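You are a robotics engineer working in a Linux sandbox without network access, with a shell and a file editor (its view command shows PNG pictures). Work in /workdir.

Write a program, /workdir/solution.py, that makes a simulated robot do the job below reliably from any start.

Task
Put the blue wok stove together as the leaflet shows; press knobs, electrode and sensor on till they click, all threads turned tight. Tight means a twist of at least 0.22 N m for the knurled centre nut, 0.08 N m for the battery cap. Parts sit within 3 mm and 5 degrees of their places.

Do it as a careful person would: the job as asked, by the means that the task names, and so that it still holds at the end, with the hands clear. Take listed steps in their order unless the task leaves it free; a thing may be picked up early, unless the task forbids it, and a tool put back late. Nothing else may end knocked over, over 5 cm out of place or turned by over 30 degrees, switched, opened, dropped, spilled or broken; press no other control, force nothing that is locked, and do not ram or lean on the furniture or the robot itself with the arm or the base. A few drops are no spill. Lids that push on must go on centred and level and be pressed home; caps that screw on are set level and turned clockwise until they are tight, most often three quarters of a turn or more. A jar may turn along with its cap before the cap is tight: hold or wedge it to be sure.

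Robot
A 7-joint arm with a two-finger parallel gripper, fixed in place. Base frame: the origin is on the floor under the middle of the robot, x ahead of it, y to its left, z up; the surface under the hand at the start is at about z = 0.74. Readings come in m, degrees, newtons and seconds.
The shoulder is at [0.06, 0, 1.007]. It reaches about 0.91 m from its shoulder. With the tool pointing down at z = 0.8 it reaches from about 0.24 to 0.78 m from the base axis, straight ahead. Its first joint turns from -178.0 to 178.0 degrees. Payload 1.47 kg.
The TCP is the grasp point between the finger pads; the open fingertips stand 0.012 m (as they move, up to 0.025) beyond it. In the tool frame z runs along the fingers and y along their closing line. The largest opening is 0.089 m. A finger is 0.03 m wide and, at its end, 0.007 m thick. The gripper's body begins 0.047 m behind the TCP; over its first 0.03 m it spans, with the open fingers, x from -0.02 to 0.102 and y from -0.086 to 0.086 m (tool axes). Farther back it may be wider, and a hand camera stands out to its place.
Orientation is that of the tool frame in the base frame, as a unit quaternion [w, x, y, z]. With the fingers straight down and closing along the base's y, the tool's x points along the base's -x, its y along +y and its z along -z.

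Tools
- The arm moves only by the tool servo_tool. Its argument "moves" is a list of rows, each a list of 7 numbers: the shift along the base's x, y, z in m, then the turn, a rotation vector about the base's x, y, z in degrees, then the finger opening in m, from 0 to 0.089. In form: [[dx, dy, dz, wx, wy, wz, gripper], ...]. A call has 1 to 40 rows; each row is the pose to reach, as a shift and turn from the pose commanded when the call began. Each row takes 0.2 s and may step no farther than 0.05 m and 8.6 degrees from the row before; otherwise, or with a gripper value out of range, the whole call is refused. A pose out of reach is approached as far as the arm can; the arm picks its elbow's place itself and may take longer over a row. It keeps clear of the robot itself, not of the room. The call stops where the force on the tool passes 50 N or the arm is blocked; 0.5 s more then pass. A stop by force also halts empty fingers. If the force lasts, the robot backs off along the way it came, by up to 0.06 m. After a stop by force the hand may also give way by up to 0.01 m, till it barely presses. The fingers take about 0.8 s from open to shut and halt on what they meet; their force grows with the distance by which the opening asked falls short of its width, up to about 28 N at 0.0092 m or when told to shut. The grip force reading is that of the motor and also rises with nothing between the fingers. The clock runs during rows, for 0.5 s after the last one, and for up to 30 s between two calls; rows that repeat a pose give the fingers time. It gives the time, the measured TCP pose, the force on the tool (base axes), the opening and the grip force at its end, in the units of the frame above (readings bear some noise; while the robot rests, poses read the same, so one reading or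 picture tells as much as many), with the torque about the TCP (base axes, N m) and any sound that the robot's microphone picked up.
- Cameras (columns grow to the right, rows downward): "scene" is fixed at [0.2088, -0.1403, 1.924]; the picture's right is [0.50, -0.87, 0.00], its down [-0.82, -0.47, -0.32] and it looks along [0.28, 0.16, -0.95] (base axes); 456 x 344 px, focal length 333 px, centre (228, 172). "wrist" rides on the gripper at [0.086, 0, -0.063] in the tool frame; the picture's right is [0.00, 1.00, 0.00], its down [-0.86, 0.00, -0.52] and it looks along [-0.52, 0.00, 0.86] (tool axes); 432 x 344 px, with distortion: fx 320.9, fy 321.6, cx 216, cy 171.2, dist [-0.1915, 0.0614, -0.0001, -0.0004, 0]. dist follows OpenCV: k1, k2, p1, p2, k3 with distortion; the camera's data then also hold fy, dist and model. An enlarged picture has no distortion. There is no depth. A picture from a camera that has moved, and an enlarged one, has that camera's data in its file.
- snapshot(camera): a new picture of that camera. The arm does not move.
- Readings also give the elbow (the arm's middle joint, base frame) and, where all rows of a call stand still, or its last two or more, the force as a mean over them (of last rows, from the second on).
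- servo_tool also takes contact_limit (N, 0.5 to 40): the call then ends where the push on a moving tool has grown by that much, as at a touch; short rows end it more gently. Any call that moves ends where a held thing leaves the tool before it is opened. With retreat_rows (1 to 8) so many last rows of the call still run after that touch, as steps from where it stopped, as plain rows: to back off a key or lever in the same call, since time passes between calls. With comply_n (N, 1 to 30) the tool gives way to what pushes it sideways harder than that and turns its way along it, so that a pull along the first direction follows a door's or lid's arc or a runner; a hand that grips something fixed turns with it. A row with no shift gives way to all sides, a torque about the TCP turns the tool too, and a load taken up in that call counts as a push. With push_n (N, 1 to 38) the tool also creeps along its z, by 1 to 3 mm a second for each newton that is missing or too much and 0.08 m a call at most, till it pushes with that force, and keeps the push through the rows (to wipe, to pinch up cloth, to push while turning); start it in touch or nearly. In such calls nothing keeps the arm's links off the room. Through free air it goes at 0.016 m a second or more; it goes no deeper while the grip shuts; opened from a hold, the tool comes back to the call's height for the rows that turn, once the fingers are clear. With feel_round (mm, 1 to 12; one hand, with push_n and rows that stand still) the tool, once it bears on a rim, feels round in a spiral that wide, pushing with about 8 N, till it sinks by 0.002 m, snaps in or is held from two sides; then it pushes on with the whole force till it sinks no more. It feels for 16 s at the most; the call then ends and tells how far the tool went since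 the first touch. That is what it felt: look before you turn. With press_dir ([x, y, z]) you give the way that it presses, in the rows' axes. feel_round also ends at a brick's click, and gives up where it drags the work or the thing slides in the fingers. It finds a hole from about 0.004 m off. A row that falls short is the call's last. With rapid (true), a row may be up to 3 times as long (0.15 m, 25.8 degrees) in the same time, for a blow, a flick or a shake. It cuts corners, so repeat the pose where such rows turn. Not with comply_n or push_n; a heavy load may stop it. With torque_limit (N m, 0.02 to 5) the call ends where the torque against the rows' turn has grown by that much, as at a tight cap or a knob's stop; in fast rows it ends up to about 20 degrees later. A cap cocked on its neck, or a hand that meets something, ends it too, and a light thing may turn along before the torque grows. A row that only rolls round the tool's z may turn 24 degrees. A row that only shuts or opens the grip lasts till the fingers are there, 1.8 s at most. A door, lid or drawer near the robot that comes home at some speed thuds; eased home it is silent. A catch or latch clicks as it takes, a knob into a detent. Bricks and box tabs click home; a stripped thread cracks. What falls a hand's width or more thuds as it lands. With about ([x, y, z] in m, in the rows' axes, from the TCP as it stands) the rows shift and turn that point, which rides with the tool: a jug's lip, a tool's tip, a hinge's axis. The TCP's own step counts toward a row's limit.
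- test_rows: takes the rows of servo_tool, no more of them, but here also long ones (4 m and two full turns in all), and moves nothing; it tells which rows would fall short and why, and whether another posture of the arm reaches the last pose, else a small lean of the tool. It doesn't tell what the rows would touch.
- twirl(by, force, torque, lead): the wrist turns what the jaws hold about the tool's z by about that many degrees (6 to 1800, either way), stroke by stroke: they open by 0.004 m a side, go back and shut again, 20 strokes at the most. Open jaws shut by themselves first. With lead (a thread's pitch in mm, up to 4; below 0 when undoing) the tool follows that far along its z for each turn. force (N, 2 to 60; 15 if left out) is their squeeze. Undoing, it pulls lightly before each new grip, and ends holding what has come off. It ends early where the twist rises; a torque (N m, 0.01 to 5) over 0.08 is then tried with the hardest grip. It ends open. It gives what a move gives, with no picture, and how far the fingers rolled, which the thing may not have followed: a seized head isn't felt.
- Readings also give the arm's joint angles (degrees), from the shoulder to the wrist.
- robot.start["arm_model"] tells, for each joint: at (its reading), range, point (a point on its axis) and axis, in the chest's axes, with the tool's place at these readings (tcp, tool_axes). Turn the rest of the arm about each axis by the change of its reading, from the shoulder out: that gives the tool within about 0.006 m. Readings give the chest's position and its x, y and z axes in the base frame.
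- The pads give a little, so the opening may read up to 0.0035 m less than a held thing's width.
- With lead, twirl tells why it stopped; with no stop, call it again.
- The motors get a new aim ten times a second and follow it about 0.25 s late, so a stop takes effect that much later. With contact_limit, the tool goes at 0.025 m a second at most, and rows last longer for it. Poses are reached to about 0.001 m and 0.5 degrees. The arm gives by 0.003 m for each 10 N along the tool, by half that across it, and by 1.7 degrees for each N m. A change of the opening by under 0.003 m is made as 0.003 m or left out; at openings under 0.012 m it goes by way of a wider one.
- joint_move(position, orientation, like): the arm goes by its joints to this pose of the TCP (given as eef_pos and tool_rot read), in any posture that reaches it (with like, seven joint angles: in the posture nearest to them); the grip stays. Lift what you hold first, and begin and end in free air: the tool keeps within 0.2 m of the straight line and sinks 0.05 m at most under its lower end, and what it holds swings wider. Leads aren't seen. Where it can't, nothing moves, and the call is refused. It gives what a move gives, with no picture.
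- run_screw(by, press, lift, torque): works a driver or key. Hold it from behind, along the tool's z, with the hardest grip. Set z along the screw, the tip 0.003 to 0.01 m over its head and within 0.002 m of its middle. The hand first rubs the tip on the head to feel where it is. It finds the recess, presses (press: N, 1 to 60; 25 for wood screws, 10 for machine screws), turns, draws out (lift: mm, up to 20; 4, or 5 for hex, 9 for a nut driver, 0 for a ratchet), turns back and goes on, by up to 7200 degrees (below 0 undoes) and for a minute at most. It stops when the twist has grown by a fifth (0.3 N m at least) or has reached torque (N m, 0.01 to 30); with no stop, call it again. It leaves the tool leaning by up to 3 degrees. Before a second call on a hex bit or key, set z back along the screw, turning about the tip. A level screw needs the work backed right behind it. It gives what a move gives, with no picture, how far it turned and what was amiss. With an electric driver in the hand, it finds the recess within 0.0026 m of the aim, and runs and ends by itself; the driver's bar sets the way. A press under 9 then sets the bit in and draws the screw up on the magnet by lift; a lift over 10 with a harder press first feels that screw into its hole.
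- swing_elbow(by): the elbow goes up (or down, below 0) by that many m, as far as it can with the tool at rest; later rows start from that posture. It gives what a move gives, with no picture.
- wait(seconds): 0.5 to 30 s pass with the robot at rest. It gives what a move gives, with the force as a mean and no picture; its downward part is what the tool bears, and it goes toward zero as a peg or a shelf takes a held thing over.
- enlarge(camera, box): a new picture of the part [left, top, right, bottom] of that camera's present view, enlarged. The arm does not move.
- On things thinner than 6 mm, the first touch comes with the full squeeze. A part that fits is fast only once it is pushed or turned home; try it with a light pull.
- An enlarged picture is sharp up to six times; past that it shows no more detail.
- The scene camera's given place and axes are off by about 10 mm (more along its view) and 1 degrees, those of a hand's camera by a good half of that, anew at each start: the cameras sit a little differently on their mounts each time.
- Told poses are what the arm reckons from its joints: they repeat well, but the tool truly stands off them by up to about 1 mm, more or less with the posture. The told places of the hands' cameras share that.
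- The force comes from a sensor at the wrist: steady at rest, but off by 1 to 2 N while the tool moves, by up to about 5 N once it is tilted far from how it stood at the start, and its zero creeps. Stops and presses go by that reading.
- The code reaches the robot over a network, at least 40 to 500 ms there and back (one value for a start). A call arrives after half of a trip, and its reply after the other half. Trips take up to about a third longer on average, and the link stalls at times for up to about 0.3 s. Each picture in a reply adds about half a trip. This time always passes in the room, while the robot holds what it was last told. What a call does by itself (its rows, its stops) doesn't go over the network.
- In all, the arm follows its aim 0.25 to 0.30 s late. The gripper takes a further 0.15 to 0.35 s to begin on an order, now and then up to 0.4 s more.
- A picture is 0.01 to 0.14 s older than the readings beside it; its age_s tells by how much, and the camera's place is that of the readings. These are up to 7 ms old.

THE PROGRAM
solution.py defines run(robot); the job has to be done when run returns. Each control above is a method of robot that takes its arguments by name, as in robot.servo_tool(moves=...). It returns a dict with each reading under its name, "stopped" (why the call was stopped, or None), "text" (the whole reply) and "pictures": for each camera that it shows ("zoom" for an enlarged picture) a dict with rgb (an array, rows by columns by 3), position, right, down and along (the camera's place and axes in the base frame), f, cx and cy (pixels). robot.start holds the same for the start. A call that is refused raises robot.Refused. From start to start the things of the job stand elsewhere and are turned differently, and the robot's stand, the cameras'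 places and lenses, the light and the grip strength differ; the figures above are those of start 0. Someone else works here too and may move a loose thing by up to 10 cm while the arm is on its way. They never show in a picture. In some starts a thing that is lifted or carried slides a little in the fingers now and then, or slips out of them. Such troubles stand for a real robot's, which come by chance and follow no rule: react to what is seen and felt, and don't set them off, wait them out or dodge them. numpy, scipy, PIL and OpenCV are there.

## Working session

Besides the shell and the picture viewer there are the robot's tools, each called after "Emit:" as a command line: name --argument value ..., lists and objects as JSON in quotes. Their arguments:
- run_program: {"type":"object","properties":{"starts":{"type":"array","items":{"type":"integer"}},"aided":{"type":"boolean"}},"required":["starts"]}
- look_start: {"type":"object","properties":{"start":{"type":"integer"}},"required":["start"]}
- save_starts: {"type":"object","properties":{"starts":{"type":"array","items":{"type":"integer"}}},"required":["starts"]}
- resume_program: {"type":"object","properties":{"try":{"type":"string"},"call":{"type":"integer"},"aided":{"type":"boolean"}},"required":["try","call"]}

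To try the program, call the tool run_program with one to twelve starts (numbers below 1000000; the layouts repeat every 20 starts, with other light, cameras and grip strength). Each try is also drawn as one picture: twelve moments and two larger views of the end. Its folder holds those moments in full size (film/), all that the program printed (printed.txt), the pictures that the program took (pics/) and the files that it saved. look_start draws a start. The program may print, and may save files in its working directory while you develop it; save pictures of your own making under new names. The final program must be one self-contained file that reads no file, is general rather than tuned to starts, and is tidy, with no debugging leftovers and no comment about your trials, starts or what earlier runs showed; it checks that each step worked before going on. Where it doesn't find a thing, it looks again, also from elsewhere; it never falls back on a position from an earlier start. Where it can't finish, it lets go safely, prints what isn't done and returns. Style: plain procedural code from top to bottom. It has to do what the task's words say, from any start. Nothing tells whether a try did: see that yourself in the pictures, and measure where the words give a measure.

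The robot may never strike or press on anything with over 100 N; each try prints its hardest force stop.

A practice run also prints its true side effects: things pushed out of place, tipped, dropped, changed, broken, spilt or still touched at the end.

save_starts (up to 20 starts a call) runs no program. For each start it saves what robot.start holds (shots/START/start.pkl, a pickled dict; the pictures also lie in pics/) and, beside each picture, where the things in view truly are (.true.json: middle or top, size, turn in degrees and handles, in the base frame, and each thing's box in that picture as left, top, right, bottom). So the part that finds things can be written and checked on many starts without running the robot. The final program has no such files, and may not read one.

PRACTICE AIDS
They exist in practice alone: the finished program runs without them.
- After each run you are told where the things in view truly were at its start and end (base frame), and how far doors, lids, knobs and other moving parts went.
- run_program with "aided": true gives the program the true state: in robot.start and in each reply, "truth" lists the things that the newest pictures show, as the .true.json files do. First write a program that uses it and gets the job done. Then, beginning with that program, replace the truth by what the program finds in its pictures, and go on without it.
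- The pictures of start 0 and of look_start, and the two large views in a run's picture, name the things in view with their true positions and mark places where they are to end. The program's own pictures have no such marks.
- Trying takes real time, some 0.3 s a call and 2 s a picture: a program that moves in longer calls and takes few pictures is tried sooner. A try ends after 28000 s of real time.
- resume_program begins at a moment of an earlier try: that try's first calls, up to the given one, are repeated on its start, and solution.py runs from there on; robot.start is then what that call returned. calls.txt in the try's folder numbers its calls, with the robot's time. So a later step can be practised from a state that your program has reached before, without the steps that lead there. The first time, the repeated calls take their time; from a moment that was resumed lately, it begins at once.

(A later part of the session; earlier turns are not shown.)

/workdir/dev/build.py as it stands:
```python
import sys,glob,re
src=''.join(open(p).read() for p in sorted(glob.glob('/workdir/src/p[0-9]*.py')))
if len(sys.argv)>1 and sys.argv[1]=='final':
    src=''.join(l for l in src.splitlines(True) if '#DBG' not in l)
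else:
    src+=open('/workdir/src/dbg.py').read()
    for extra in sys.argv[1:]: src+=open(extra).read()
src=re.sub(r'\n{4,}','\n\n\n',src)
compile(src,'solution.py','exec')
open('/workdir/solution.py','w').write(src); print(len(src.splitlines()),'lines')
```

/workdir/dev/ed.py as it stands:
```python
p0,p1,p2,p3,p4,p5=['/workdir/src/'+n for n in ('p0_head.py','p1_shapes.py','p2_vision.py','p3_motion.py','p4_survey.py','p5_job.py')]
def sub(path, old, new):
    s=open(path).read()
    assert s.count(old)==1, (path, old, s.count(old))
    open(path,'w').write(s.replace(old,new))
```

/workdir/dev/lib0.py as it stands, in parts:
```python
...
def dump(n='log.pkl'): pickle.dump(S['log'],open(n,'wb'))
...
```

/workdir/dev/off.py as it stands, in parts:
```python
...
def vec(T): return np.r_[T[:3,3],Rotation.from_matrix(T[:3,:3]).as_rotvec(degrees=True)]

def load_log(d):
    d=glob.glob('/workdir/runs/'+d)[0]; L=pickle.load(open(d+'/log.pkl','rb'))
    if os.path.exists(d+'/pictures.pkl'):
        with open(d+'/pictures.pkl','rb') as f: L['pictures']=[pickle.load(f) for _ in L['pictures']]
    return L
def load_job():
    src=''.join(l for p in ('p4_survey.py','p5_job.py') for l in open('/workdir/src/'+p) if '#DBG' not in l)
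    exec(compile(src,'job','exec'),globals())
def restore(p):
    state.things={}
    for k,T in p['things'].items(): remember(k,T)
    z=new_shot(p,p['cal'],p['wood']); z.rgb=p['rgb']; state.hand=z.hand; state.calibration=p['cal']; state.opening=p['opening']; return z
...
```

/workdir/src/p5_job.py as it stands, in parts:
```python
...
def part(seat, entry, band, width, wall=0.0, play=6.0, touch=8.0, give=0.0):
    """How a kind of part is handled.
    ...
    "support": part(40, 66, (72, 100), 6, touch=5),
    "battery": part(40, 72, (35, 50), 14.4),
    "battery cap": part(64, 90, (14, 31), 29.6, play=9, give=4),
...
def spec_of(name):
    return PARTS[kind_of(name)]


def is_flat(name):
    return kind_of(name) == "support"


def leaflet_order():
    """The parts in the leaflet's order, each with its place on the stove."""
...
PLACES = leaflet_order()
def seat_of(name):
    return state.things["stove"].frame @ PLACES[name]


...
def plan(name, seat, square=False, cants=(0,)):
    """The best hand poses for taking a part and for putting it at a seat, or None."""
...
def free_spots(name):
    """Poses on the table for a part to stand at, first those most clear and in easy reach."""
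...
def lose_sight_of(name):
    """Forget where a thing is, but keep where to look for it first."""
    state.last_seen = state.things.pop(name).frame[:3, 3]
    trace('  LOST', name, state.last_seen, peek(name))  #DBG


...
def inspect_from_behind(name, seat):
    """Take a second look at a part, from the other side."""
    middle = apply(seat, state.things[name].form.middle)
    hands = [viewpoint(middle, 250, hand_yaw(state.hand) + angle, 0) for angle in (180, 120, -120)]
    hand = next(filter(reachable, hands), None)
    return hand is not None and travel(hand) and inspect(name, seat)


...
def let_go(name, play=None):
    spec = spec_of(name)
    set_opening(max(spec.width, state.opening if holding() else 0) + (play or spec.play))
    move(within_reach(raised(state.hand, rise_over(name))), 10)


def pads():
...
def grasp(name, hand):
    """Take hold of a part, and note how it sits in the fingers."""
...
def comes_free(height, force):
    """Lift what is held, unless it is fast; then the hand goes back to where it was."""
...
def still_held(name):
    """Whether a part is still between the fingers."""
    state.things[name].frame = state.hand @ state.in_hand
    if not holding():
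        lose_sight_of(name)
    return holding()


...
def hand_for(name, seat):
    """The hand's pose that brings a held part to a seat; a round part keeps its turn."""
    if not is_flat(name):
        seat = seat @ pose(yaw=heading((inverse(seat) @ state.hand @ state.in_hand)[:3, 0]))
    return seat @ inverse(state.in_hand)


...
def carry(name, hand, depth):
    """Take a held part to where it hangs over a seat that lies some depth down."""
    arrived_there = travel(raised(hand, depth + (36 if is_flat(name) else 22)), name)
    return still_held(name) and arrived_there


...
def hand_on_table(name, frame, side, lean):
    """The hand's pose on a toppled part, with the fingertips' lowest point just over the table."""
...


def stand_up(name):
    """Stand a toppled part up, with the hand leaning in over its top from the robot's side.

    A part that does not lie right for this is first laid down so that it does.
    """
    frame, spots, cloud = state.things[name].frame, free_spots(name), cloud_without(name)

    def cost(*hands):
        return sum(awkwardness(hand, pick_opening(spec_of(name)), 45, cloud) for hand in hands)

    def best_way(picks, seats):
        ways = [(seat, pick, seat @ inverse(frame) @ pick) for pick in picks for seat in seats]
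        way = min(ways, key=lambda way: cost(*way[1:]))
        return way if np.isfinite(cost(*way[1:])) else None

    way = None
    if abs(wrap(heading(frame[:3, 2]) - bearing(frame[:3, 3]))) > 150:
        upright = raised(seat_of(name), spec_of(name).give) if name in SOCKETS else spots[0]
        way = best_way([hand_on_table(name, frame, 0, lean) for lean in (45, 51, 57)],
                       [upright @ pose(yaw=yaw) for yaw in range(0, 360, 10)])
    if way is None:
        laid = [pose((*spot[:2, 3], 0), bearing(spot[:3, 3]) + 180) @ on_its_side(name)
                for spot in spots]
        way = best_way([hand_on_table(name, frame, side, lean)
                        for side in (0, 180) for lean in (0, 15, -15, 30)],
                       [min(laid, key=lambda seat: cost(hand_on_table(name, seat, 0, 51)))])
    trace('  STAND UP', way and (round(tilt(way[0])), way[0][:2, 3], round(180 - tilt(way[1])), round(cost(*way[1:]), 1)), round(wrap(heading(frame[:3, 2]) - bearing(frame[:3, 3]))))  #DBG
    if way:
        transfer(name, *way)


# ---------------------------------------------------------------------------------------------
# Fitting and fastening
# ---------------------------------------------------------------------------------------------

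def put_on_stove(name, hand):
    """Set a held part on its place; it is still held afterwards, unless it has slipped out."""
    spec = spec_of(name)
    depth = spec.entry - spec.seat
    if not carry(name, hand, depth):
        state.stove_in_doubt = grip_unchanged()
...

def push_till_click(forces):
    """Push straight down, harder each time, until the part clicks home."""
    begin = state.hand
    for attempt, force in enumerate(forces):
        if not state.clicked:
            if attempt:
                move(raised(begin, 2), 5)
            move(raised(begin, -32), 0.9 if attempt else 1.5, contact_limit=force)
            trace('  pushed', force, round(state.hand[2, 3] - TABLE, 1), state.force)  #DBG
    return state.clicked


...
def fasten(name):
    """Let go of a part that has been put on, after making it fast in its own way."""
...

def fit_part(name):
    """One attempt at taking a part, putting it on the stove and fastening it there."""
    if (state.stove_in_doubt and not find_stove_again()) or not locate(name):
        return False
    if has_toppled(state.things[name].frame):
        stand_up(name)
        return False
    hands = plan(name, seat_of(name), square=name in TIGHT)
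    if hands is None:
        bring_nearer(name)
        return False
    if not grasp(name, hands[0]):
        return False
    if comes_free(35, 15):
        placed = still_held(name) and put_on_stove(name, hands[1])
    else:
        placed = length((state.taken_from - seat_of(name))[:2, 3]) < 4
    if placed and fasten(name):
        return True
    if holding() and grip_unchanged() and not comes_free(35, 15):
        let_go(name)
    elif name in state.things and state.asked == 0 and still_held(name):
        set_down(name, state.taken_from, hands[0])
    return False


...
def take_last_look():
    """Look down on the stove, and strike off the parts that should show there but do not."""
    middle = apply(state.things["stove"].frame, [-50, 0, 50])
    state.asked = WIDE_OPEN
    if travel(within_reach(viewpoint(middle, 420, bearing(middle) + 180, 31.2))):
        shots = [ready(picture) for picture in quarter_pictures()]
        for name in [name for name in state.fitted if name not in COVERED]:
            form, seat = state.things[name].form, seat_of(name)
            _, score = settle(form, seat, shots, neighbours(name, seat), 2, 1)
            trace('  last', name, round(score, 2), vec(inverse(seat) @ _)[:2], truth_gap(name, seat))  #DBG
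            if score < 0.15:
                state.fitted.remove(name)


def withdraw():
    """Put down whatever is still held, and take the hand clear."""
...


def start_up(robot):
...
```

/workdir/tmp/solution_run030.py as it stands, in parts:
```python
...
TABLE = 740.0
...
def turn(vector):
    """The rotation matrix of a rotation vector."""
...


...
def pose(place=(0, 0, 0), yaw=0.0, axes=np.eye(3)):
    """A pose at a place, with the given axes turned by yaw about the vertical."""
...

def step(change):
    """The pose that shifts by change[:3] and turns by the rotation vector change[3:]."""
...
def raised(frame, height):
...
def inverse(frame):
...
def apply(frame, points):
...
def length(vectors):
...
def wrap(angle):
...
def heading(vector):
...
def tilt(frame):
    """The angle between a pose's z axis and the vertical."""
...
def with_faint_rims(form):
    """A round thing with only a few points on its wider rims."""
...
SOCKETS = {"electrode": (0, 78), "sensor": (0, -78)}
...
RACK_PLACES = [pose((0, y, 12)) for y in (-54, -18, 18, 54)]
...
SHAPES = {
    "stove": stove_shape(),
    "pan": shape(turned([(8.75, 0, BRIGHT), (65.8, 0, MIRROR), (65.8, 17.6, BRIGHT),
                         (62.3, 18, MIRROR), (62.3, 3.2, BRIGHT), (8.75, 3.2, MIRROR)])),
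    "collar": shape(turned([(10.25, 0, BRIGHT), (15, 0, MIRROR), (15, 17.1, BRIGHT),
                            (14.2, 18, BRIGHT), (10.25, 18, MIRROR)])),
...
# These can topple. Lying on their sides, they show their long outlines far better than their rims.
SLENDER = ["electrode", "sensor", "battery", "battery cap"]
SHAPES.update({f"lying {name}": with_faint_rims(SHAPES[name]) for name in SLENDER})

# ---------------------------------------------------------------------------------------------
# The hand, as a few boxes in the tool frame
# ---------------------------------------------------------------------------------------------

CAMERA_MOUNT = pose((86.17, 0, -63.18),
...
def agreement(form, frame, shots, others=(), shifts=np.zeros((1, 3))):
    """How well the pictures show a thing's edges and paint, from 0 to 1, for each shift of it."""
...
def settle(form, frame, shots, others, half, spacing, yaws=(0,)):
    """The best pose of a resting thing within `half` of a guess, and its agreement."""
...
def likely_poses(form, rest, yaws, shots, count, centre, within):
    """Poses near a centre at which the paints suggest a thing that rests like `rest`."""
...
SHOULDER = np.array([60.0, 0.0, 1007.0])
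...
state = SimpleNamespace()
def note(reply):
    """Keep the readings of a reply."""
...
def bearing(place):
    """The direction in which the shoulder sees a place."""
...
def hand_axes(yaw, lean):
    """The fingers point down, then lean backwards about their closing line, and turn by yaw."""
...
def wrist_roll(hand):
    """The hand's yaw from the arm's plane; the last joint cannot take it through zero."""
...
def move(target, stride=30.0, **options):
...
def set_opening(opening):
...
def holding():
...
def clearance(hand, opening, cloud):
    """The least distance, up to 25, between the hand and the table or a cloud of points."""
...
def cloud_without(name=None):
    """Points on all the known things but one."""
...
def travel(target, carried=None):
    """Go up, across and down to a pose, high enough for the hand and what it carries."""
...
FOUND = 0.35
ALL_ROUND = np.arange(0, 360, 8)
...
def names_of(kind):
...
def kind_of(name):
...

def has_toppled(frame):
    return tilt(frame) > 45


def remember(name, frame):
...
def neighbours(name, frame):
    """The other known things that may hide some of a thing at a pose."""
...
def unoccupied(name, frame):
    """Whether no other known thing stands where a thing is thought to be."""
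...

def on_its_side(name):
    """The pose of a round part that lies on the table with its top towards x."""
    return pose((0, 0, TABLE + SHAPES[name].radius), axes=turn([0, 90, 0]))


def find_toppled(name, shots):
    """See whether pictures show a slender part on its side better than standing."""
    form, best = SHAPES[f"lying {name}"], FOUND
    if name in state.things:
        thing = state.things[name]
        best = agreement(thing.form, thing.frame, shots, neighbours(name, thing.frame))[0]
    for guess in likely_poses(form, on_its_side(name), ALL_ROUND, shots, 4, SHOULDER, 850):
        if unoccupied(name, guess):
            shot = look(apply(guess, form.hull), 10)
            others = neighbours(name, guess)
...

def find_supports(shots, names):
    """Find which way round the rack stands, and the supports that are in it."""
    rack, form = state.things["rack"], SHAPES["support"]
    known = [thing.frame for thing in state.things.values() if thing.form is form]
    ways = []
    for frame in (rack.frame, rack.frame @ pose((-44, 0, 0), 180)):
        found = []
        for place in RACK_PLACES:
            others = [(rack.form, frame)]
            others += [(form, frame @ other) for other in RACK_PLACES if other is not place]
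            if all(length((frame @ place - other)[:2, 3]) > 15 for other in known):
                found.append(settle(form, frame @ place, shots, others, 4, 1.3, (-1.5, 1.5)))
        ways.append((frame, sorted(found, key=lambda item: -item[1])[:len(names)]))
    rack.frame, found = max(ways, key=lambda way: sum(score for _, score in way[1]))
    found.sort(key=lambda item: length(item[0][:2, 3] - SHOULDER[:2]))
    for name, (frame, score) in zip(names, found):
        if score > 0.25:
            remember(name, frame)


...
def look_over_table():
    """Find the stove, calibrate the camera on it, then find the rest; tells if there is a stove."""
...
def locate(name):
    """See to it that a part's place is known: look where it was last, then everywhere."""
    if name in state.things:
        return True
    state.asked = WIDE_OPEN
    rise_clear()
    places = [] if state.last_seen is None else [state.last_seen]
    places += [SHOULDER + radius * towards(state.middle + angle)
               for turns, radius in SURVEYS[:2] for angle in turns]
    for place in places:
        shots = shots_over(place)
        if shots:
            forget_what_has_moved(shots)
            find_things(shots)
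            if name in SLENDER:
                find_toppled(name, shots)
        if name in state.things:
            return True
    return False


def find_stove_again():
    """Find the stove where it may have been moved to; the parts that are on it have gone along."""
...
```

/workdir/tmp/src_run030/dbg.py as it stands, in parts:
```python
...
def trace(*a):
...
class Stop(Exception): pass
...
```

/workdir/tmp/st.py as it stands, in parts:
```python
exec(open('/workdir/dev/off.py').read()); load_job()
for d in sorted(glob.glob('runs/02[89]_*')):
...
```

```bash
cd /workdir && python3 - <<'E'
exec(open('/workdir/dev/ed.py').read())
sub(p1, '''SLENDER = ["electrode", "sensor", "battery", "battery cap"]
SHAPES.update({f"lying {name}": with_faint_rims(SHAPES[name]) for name in SLENDER})
''', '''SLENDER = ["electrode", "sensor", "battery", "battery cap"]
SHAPES.update({f"lying {name}": with_faint_rims(SHAPES[name]) for name in SLENDER})

# A support that has fallen flat is held by its leg, and so counts as a kind of its own.
FALLEN = "fallen support"
SHAPES[FALLEN] = SHAPES["lying support"] = SHAPES["support"]
''')
sub(p4, '''def on_its_side(name):
    """The pose of a round part that lies on the table with its top towards x."""
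    return pose((0, 0, TABLE + SHAPES[name].radius), axes=turn([0, 90, 0]))


def find_toppled(name, shots):
    """See whether pictures show a slender part on its side better than standing."""
    form, best = SHAPES[f"lying {name}"], FOUND
    if name in state.things:
        thing = state.things[name]
        best = agreement(thing.form, thing.frame, shots, neighbours(name, thing.frame))[0]
    for guess in likely_poses(form, on_its_side(name), ALL_ROUND, shots, 4, SHOULDER, 850):
        if unoccupied(name, guess):
''', '''def ways_to_lie(name):
    """The poses of a part that lies on the table with its top towards x."""
    height, rolls = (3, (90, -90)) if is_flat(name) else (SHAPES[name].radius, [0])
    return [pose((0, 0, TABLE + height), axes=turn([0, 90, 0])) @ pose(yaw=roll) for roll in rolls]


def find_toppled(name, shots):
    """See whether pictures show a part on its side better than standing."""
    form, best = SHAPES[f"lying {kind_of(name)}"], FOUND
    if name in state.things:
        thing = state.things[name]
        best = agreement(thing.form, thing.frame, shots, neighbours(name, thing.frame))[0]
    guesses = [guess for rest in ways_to_lie(name)
               for guess in likely_poses(form, rest, ALL_ROUND, shots, 4, SHOULDER, 850)]
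    for guess in guesses:
        if unoccupied(name, guess):
''')
sub(p4, '''def find_supports(shots, names):
    """Find which way round the rack stands, and the supports that are in it."""
    rack, form = state.things["rack"], SHAPES["support"]
    known = [thing.frame for thing in state.things.values() if thing.form is form]
    ways = []
    for frame in (rack.frame, rack.frame @ pose((-44, 0, 0), 180)):
        found = []
        for place in RACK_PLACES:
            others = [(rack.form, frame)]
            others += [(form, frame @ other) for other in RACK_PLACES if other is not place]
            if all(length((frame @ place - other)[:2, 3]) > 15 for other in known):
                found.append(settle(form, frame @ place, shots, others, 4, 1.3, (-1.5, 1.5)))
''', '''def open_rack_places():
    """The places in the rack at which no known support stands."""
    rack = state.things.get("rack")
    known = [thing.frame for name, thing in state.things.items() if is_flat(name)]
    return [place for place in RACK_PLACES
            if rack and all(length((rack.frame @ place - other)[:2, 3]) > 15 for other in known)]


def find_supports(shots, names):
    """Find the supports that are in the rack; the first ones also tell which way round it is."""
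    rack, form, places = state.things["rack"], SHAPES["support"], open_rack_places()
    frames = [rack.frame, rack.frame @ pose((-44, 0, 0), 180)]
    ways = []
    for frame in frames if len(places) == len(RACK_PLACES) else frames[:1]:
        found = []
        for place in places:
            others = [(rack.form, frame)]
            others += [(form, frame @ other) for other in RACK_PLACES if other is not place]
            found.append(settle(form, frame @ place, shots, others, 4, 1.3, (-1.5, 1.5)))
''')
sub(p4, '''            if name in SLENDER:
                find_toppled(name, shots)
        if name in state.things:
            return True
    raise Stop(name)  #DBG
    return False
''', '''            if name in SLENDER or (is_flat(name) and name not in state.things):
                find_toppled(name, shots)
        if name in state.things:
            return True
    return False
''')
sub(p4, '''def has_toppled(frame):''', '''def is_flat(name):
    return kind_of(name) == "support"


def has_toppled(frame):''')
sub(p5, '''def is_flat(name):
    return kind_of(name) == "support"


''', '')
sub(p5, '''    "battery": part(''', '''    FALLEN: part(40, 66, (50, 66), 20, touch=5),
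    "battery": part(''')
sub(p5, '''def stand_up(name):
    """Stand a toppled part up, with the hand leaning in over its top from the robot's side.
''', '''def places_to_stand(name):
    """The upright poses in which a toppled part can be left."""
    if name == FALLEN:
        return [state.things["rack"].frame @ place @ pose(yaw=yaw)
                for place in open_rack_places() for yaw in (0, 180)]
    place = raised(seat_of(name), spec_of(name).give) if name in SOCKETS else free_spots(name)[0]
    return [place @ pose(yaw=yaw) for yaw in range(0, 360, 10)]


def stand_up(name):
    """Stand a toppled part up, with the hand leaning in over its top from the robot's side.
''')
sub(p5, '''    frame, spots, cloud = state.things[name].frame, free_spots(name), cloud_without(name)

    def cost''', '''    thing, cloud = state.things[name], cloud_without(name)
    frame, top = thing.frame, heading(thing.frame[:3, 2])

    def cost''')
sub(p5, '''        way = min(ways, key=lambda way: cost(*way[1:]))
        return way if np.isfinite(cost(*way[1:])) else None

    way = None
    if abs(wrap(heading(frame[:3, 2]) - bearing(frame[:3, 3]))) > 150:
        upright = raised(seat_of(name), spec_of(name).give) if name in SOCKETS else spots[0]
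        way = best_way([hand_on_table(name, frame, 0, lean) for lean in (45, 51, 57)],
                       [upright @ pose(yaw=yaw) for yaw in range(0, 360, 10)])
    if way is None:
        laid = [pose((*spot[:2, 3], 0), bearing(spot[:3, 3]) + 180) @ on_its_side(name)
                for spot in spots]
''', '''        way = min(ways, key=lambda way: cost(*way[1:]), default=None)
        return way if way and np.isfinite(cost(*way[1:])) else None

    way = None
    if abs(wrap(top - bearing(frame[:3, 3]))) > 150:
        way = best_way([hand_on_table(name, frame, 0, lean) for lean in (45, 51, 57)],
                       places_to_stand(name))
    if way is None:
        rest = inverse(pose((*apply(frame, thing.form.middle)[:2], 0), top)) @ frame
        laid = [pose((*spot[:2, 3], 0), bearing(spot[:3, 3]) + 180) @ rest
                for spot in free_spots(name)]
''')
sub(p5, '''    if way:
        transfer(name, *way)

''', '''    if way:
        transfer(name, *way)


def return_to_rack(name):
    """Stand a fallen support up in the rack."""
    state.things[FALLEN] = state.things.pop(name)
    stand_up(FALLEN)
    if FALLEN in state.things:
        state.things[name] = state.things.pop(FALLEN)

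''')
sub(p5, '''    set_opening(max(spec.width, state.opening if holding() else 0) + (play or spec.play))
''', '''    set_opening(max(spec.width, state.opening if holding() else 0) + (play or spec.play))
    if name == FALLEN:
        move(state.hand @ pose((0, 0, -20)), 5)
''')
sub(p5, '''def push_till_click(forces):''', '''def straighten(name):
    """Set a held support that leans in its slot upright, without taking it out."""
    hand = hand_for(name, seat_of(name))
    move(raised(hand, 6), 2, contact_limit=15)
    move(raised(hand, -4), 2, contact_limit=spec_of(name).touch)
    trace('  STRAIGHTENED', vec(inverse(hand) @ state.hand), state.force)  #DBG
    return still_held(name)


def push_till_click(forces):''')
sub(p5, '''def fit_part(name):
    """One attempt at taking a part, putting it on the stove and fastening it there."""
    if (state.stove_in_doubt and not find_stove_again()) or not locate(name):
        return False
    if has_toppled(state.things[name].frame):
        stand_up(name)
        return False
''', '''def has_landed_on_seat(name):
    """Whether a part that went missing over its seat has come down on it."""
    seat = seat_of(name)
    if state.last_seen is not None and length(state.last_seen[:2] - seat[:2, 3]) < 30:
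        remember(name, seat)
        if not inspect_from_behind(name, seat):
            del state.things[name]
    if name not in state.things: raise Stop(name)  #DBG
    return name in state.things


def fit_part(name):
    """One attempt at taking a part, putting it on the stove and fastening it there."""
    if state.stove_in_doubt and not find_stove_again():
        return False
    if not (locate(name) or has_landed_on_seat(name)):
        return False
    if has_toppled(state.things[name].frame):
        (return_to_rack if is_flat(name) else stand_up)(name)
        return False
''')
sub(p5, '''    if comes_free(35, 15):
        placed = still_held(name) and put_on_stove(name, hands[1])
    else:
        placed = length((state.taken_from - seat_of(name))[:2, 3]) < 4
''', '''    from_seat = length((state.taken_from - seat_of(name))[:2, 3])
    if is_flat(name) and from_seat < 12:
        placed = straighten(name)
    elif comes_free(35, 15):
        placed = still_held(name) and put_on_stove(name, hands[1])
    else:
        placed = from_seat < 4
''')
sub(p5, "            if score < 0.15:\n", "            if score < 0.1:\n")
E
python3 dev/build.py final && python3 dev/lint.py 100
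cat > tmp/rackchk.py <<'E'
exec(open('/workdir/dev/off.py').read()); load_job()
import types
done=[]
def transfer(name,seat,pick,put):
    done.append((round(tilt(seat)),round(180-tilt(put)),round(wrist_roll(put)))); remember(name,seat)
for d in sorted(glob.glob('/workdir/runs/03[12]_start*')+glob.glob('/workdir/runs/029_start*'),key=lambda d:int(d.split('start')[-1])%20):
    with open(d+'/pictures.pkl','rb') as f:
        while True:
            p=pickle.load(f)
            if len(p['things'])>=23: break
    out=[]
    for k in range(4):
      for face in range(2):
        restore(p); state.first_places=np.float32([t.frame[:2,3] for t in state.things.values()])
        names=list(PLACES); me='support %d'%(k+1)
        for n in names[:names.index(me)]: remember(n,seat_of(n))
        c=(state.things['stove'].frame@pose((0,230,0)))[:3,3]
        remember(me,pose((*c[:2],0),37*k+100*face)@ways_to_lie(me)[face])
        done.clear()
        for i in range(3):
            if has_toppled(state.things[me].frame): return_to_rack(me)
        out.append(done[-1][1:] if done and done[-1][0]==0 else 'X%d'%len(done))
    print(d.split('/')[-1],int(d.split('start')[-1])%20,out,flush=True)
E
timeout 550 python3 tmp/rackchk.py
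```

```text
2004 lines
undefined set()
state never read set() never set set()
031_start120 0 [(45, 268), (45, 268), 'X0', (45, 268), (45, 268), (45, 268), (45, 268), (45, 268)]
032_start0 0 [(45, 268), (45, 268), 'X0', (45, 268), (45, 268), (45, 268), (45, 268), (45, 268)]
029_start80 0 [(45, 268), (45, 268), 'X0', (45, 268), (45, 268), (45, 268), (45, 268), (45, 268)]
031_start121 1 ['X3', 'X3', 'X3', 'X3', 'X3', 'X3', 'X3', 'X3']
032_start1 1 ['X3', 'X3', 'X3', 'X3', 'X3', 'X3', 'X3', 'X3']
029_start81 1 ['X3', 'X3', 'X3', 'X3', 'X3', 'X3', 'X3', 'X3']
032_start2 2 [(45, 277), (45, 277), (45, 277), (45, 277), (45, 277), (45, 277), (45, 277), (45, 277)]
031_start122 2 [(45, 278), (45, 278), (45, 278), (45, 278), (45, 278), (45, 278), (45, 278), (45, 278)]
029_start82 2 [(45, 278), (45, 278), (45, 278), (45, 278), (45, 278), (45, 278), (45, 278), (45, 278)]
031_start143 3 [(45, 277), (45, 277), 'X0', (45, 277), (45, 277), (45, 277), (45, 277), (45, 277)]
032_start3 3 [(45, 277), (45, 277), 'X0', (45, 277), (45, 277), (45, 277), (45, 277), (45, 277)]
032_start4 4 [(45, 277), (45, 277), (45, 277), (45, 277), (45, 277), (45, 277), (33, 128), (33, 128)]
031_start145 5 [(45, 279), (45, 279), 'X0', (45, 279), (45, 279), (45, 279), (45, 279), (45, 279)]
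032_start5 5 [(45, 279), (45, 279), 'X0', (45, 279), (45, 279), (45, 279), (45, 279), (45, 279)]
032_start6 6 [(45, 262), (45, 262), (45, 262), (45, 262), (45, 262), (45, 262), (45, 262), (45, 262)]
031_start147 7 [(45, 307), (45, 307), 'X0', (45, 307), (45, 307), (45, 307), (45, 307), (45, 307)]
032_start7 7 [(45, 307), (45, 307), 'X0', (45, 307), (45, 307), (45, 307), (45, 307), (45, 307)]
031_start149 9 [(45, 289), (45, 289), 'X0', (45, 289), (45, 289), (45, 289), (45, 289), (45, 289)]
031_start130 10 ['X3', 'X3', 'X0', 'X3', (45, 105), (45, 105), (45, 255), (45, 255)]
029_start90 10 ['X3', 'X3', 'X0', 'X3', (45, 105), (45, 105), (45, 255), (45, 255)]
029_start72 12 [(45, 272), (45, 272), 'X0', (45, 272), (45, 272), (45, 272), (45, 272), (45, 272)]
029_start73 13 ['X3', 'X3', 'X0', 'X3', 'X3', 'X3', 'X3', 'X3']
029_start74 14 ['X0', 'X0', 'X0', (45, 268), 'X0', (45, 268), 'X0', (45, 268)]
029_start75 15 [(45, 285), (45, 285), 'X0', (45, 285), (45, 285), (45, 285), (45, 285), (45, 285)]
031_start116 16 [(45, 270), (45, 270), (45, 270), (45, 270), (45, 270), (45, 270), (45, 126), (45, 126)]
029_start76 16 [(45, 270), (45, 270), (45, 270), (45, 270), (45, 270), (45, 270), (45, 126), (45, 126)]
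031_start117 17 [(45, 274), (45, 274), 'X0', (45, 274), (45, 274), (45, 274), (45, 274), (45, 274)]
029_start77 17 [(45, 274), (45, 274), 'X0', (45, 274), (45, 274), (45, 274), (45, 274), (45, 274)]
031_start118 18 [(45, 275), (45, 275), 'X0', (45, 275), (45, 275), (45, 275), (45, 275), (45, 275)]
029_start78 18 [(45, 275), (45, 275), 'X0', (45, 275), (45, 275), (45, 275), (45, 275), (45, 275)]
031_start119 19 ['X0', (45, 274), 'X0', (45, 274), (45, 274), (45, 274), (45, 274), (45, 274)]
029_start79 19 ['X0', (45, 274), 'X0', (45, 274), (45, 274), (45, 274), (45, 274), (45, 274)]
```

```bash
cd /workdir && python3 - <<'E'
exec(open('/workdir/dev/ed.py').read())
sub(p5, '''        laid = [pose((*spot[:2, 3], 0), bearing(spot[:3, 3]) + 180) @ rest
                for spot in free_spots(name)]
''', '''        spot = min(free_spots(name), key=lambda spot: cost(hand_on_table(name, laid(spot), 0, 51)))
''')
sub(p5, '''        way = best_way([hand_on_table(name, frame, side, lean)
                        for side in (0, 180) for lean in (0, 15, -15, 30)],
                       [min(laid, key=lambda seat: cost(hand_on_table(name, seat, 0, 51)))])
''', '''        way = best_way([hand_on_table(name, frame, side, lean)
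                        for side, lean in ((0, 15), (0, 30), (0, -30), (180, -15), (180, 30))],
                       [laid(spot, angle) for angle in (0, 22, -22)])
''')
sub(p5, '''        rest = inverse(pose((*apply(frame, thing.form.middle)[:2], 0), top)) @ frame
''', '')
sub(p5, '''    def best_way(picks, seats):''', '''    def laid(spot, angle=0):
        here = pose((*apply(frame, thing.form.middle)[:2], 0), top)
        return pose((*spot[:2, 3], 0), bearing(spot[:3, 3]) + 180 + angle) @ inverse(here) @ frame

    def best_way(picks, seats):''')
sub(p5, 'FALLEN: part(40, 66, (50, 66), 20, touch=5)', 'FALLEN: part(40, 66, (58, 74), 20, touch=5)')
E
cat > tmp/rackchk.py <<'E'
exec(open('/workdir/dev/off.py').read()); load_job()
done=[]
def transfer(name,seat,pick,put):
    done.append((round(tilt(seat)),round(180-tilt(put)),round(wrist_roll(put)),round(clearance(put,26,cloud_without(name)),1))); remember(name,seat)
if sys.argv[1]=='stove':
    def places_to_stand(name): return [raised(seat_of(me),14)]
seen=set()
for d in sorted(glob.glob('/workdir/runs/03[12]_start*')+glob.glob('/workdir/runs/02[89]_start*'),key=lambda d:int(d.split('start')[-1])%20):
    L=int(d.split('start')[-1])%20
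    if L in seen or not os.path.exists(d+'/pictures.pkl'): continue
    seen.add(L)
    with open(d+'/pictures.pkl','rb') as f:
        while True:
            p=pickle.load(f)
            if len(p['things'])>=23: break
    out=[]
    for k in range(4):
      for face in range(2):
        restore(p); state.first_places=np.float32([t.frame[:2,3] for t in state.things.values()])
        names=list(PLACES); me='support %d'%(k+1)
        for n in names[:names.index(me)]: remember(n,seat_of(n))
        c=(state.things['stove'].frame@pose((0,260 if L!=19 else -260,0)))[:3,3]
        remember(me,pose((*c[:2],0),37*k+100*face)@ways_to_lie(me)[face])
        done.clear()
        for i in range(3):
            if has_toppled(state.things[me].frame): return_to_rack(me)
        out.append('%d/%d/%.1f'%done[-1][1:] if done and done[-1][0]==0 else 'X%d'%len(done))
    print(L,*out,flush=True)
E
(timeout 550 python3 tmp/rackchk.py stove > tmp/o1.txt &  timeout 550 python3 tmp/rackchk.py rack > tmp/o2.txt; wait); cat tmp/o1.txt; echo; cat tmp/o2.txt
```

```text
0 33/290/3.7 33/135/3.0 X3 33/64/3.7 33/46/3.7 33/202/3.3 33/152/3.3 33/304/3.7
1 33/293/3.7 33/139/3.0 33/224/3.0 33/71/3.7 33/55/3.7 33/206/3.3 33/158/3.3 33/312/3.7
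2 X0 X3 X3 33/59/3.7 33/40/3.7 33/201/3.3 33/147/3.3 33/299/3.7
3 33/289/3.7 33/135/3.0 33/220/3.0 33/65/3.7 33/45/3.7 33/202/3.3 33/152/3.3 33/303/3.7
4 33/290/3.7 33/136/3.0 33/221/3.0 33/67/3.7 33/49/3.7 33/203/3.3 33/154/3.3 33/305/3.7
5 33/287/3.7 33/135/3.0 33/220/3.0 33/66/3.7 33/46/3.7 33/200/3.3 33/154/3.3 33/302/3.7
6 X0 X3 X0 33/52/3.7 33/26/3.7 33/193/3.3 33/141/3.3 33/286/3.7
7 33/286/3.7 33/136/3.0 33/220/3.0 33/68/3.7 33/47/3.7 33/199/3.3 33/155/3.3 33/301/3.7
9 33/285/3.7 33/132/3.0 33/217/3.0 33/60/3.7 33/38/3.7 33/198/3.3 33/148/3.3 33/296/3.7
10 33/276/3.7 33/125/3.0 X0 33/52/3.7 33/21/3.7 33/190/3.3 33/141/3.3 33/280/3.7
12 33/290/3.7 33/136/3.0 33/221/3.0 33/67/3.7 33/48/3.7 33/202/3.3 33/154/3.3 33/305/3.7
13 33/285/3.7 33/133/3.0 33/217/3.0 33/62/3.7 33/40/3.7 33/198/3.3 33/150/3.3 33/296/3.7
14 X0 X0 X0 33/40/3.7 X0 33/184/3.3 X0 33/270/3.7
15 33/289/3.7 33/138/3.0 33/222/3.0 33/71/3.7 33/52/3.7 33/202/3.3 33/157/3.3 33/306/3.7
16 X0 X3 X0 33/56/3.7 33/33/3.7 33/197/3.3 33/145/3.3 33/293/3.7
17 33/285/3.7 33/132/3.0 X0 33/60/3.7 33/38/3.7 33/198/3.3 33/148/3.3 33/296/3.7
18 33/284/3.7 33/132/3.0 33/216/3.0 33/60/3.7 33/37/3.7 33/197/3.3 33/149/3.3 33/294/3.7
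19 33/144/3.7 33/277/3.0 33/21/3.0 33/189/3.7 33/210/3.7 33/56/3.3 33/274/3.3 33/126/3.7

0 45/268/25.0 45/268/25.0 45/268/25.0 45/268/25.0 45/268/25.0 45/268/25.0 45/268/25.0 45/268/25.0
1 X3 X3 X3 X3 X3 X3 X3 X3
2 X0 45/277/25.0 45/277/25.0 45/277/25.0 45/277/25.0 45/277/25.0 45/277/25.0 45/277/25.0
3 45/277/25.0 45/277/25.0 45/277/25.0 45/277/25.0 45/277/25.0 45/277/25.0 45/277/25.0 45/277/25.0
4 45/277/25.0 45/277/25.0 45/277/25.0 45/277/25.0 45/277/25.0 45/277/25.0 33/128/25.0 33/128/25.0
5 45/279/25.0 45/279/25.0 45/279/25.0 45/279/25.0 45/279/25.0 45/279/25.0 45/279/25.0 45/279/25.0
6 X0 45/262/25.0 X0 45/262/25.0 45/262/25.0 45/262/25.0 45/262/25.0 45/262/25.0
7 45/307/25.0 45/307/25.0 45/307/25.0 45/307/25.0 45/307/25.0 45/307/25.0 45/307/25.0 45/307/25.0
9 45/289/25.0 45/289/25.0 45/289/25.0 45/289/25.0 45/289/25.0 45/289/25.0 45/289/25.0 45/289/25.0
10 X3 X3 X0 33/258/2.2 45/105/23.5 45/105/23.5 45/258/23.7 45/258/23.7
12 45/272/25.0 45/272/25.0 45/272/25.0 45/272/25.0 45/272/25.0 45/272/25.0 45/272/25.0 45/272/25.0
13 X3 X3 X3 X3 X3 X3 X3 X3
14 X0 X0 X0 45/268/25.0 X0 45/268/25.0 X0 45/268/25.0
15 45/285/25.0 45/285/25.0 45/285/25.0 45/285/25.0 45/285/25.0 45/285/25.0 45/285/25.0 45/285/25.0
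16 X0 45/270/25.0 X0 45/270/25.0 45/270/25.0 45/270/25.0 45/126/23.5 45/126/23.5
17 45/274/25.0 45/274/25.0 X0 45/274/25.0 45/274/25.0 45/274/25.0 45/274/25.0 45/274/25.0
18 45/275/25.0 45/275/25.0 45/275/25.0 45/275/25.0 45/275/25.0 45/275/25.0 45/275/25.0 45/275/25.0
19 45/274/25.0 45/274/25.0 45/274/25.0 45/274/25.0 45/274/25.0 45/274/25.0 45/274/25.0 45/274/25.0
```

```bash
cd /workdir && python3 - <<'E'
exec(open('/workdir/dev/ed.py').read())
sub(p5, '''def places_to_stand(name):
    """The upright poses in which a toppled part can be left."""
    if name == FALLEN:
        return [state.things["rack"].frame @ place @ pose(yaw=yaw)
                for place in open_rack_places() for yaw in (0, 180)]
    place = raised(seat_of(name), spec_of(name).give) if name in SOCKETS else free_spots(name)[0]
    return [place @ pose(yaw=yaw) for yaw in range(0, 360, 10)]


def stand_up(name):
    """Stand a toppled part up, with the hand leaning in over its top from the robot's side.
''', '''def stand_up(name, uprights):
    """Stand a toppled part at one of some poses, gripped from over its top on the robot's side.
''')
sub(p5, '''        way = best_way([hand_on_table(name, frame, 0, lean) for lean in (45, 51, 57)],
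                       places_to_stand(name))
''', '''        way = best_way([hand_on_table(name, frame, 0, lean) for lean in (45, 51, 57)], uprights)
''')
sub(p5, '''        way = min(ways, key=lambda way: cost(*way[1:]), default=None)
        return way if way and np.isfinite(cost(*way[1:])) else None
''', '''        way = min(ways, key=lambda way: cost(*way[1:]))
        return way if np.isfinite(cost(*way[1:])) else None
''')
sub(p5, '''def return_to_rack(name):
    """Stand a fallen support up in the rack."""
    state.things[FALLEN] = state.things.pop(name)
    stand_up(FALLEN)
    if FALLEN in state.things:
        state.things[name] = state.things.pop(FALLEN)

''', '''def recover_round_part(name):
    """Stand a toppled probe in its socket, or another round part on the table."""
    place = raised(seat_of(name), spec_of(name).give) if name in SOCKETS else free_spots(name)[0]
    stand_up(name, [place @ pose(yaw=yaw) for yaw in range(0, 360, 10)])


def recover_support(name):
    """Stand a fallen support in the rack, or as deep in its own slot as the shield allows."""
    state.things[FALLEN] = state.things.pop(name)
    in_rack = [state.things["rack"].frame @ place @ pose(yaw=yaw)
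               for place in open_rack_places() for yaw in (0, 180)]
    stand_up(FALLEN, in_rack + [raised(seat_of(name), 14)])
    if FALLEN in state.things:
        frame = state.things.pop(FALLEN).frame
        remember(name, seat_of(name) if frame[2, 3] > seat_of(name)[2, 3] else frame)

''')
sub(p5, '''        (return_to_rack if is_flat(name) else stand_up)(name)
''', '''        recover = recover_support if is_flat(name) else recover_round_part
        recover(name)
''')
E
cat > tmp/exp7.py <<'E'

def run(robot):
    import traceback
    try:
        start_up(robot); look_over_table()
        rng = np.random.default_rng(int(abs(state.things['stove'].frame[0, 3]) * 100))
        for name in ['shield'] + names_of('support'):
            trace('==', name, state.reply['clock'])
            hands = plan(name, seat_of(name))
            if name != 'shield' and hands and grasp(name, hands[0]) and comes_free(35, 15) and still_held(name):
                if name in ('support 1', 'support 3'):
                    spot = free_spots(name)[rng.integers(0, 150)]
                    yaw = bearing(spot[:3, 3]) + 180 + rng.uniform(-140, 140)
                    travel(pose(spot[:3, 3] + [0, 0, 150], axes=hand_axes(yaw, 0)), name)
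                    move(pose(spot[:3, 3] + [0, 0, 100], axes=hand_axes(yaw, 0) @ turn([rng.choice([-15, 15]), 0, 0])), 10)
                    state.things[name].frame = state.hand @ state.in_hand
                    set_opening(80); note(robot.wait(seconds=2)); lose_sight_of(name)
                elif name == 'support 2':
                    state.in_hand = state.in_hand @ step([0, 0, 0, 0, rng.choice([-4.5, 4.5]), 0])
                    put_on_stove(name, hands[1]); trace('  FAKED TILT', fasten(name))
                else:
                    carry(name, hands[1], 26); move(raised(hands[1], 35), 5)
                    state.things[name].frame = state.hand @ state.in_hand
                    set_opening(20); note(robot.wait(seconds=1)); lose_sight_of(name)
            if not any(fit_part(name) for _ in range(6)): trace('FAILED', name); state.things.pop(name, None); continue
            state.fitted.append(name)
        withdraw(); take_last_look()
    except Stop as e: trace('STOP', e)
    except Exception: trace(traceback.format_exc())
    trace('END', state.reply['clock'], 'cpu', round(time.process_time()))
    pickle.dump(_LOG, open('log.pkl', 'wb'))
E
python3 dev/build.py final && python3 dev/lint.py 100; python3 dev/build.py tmp/exp7.py
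```

```text
2006 lines
undefined set()
state never read set() never set set()
2144 lines
```

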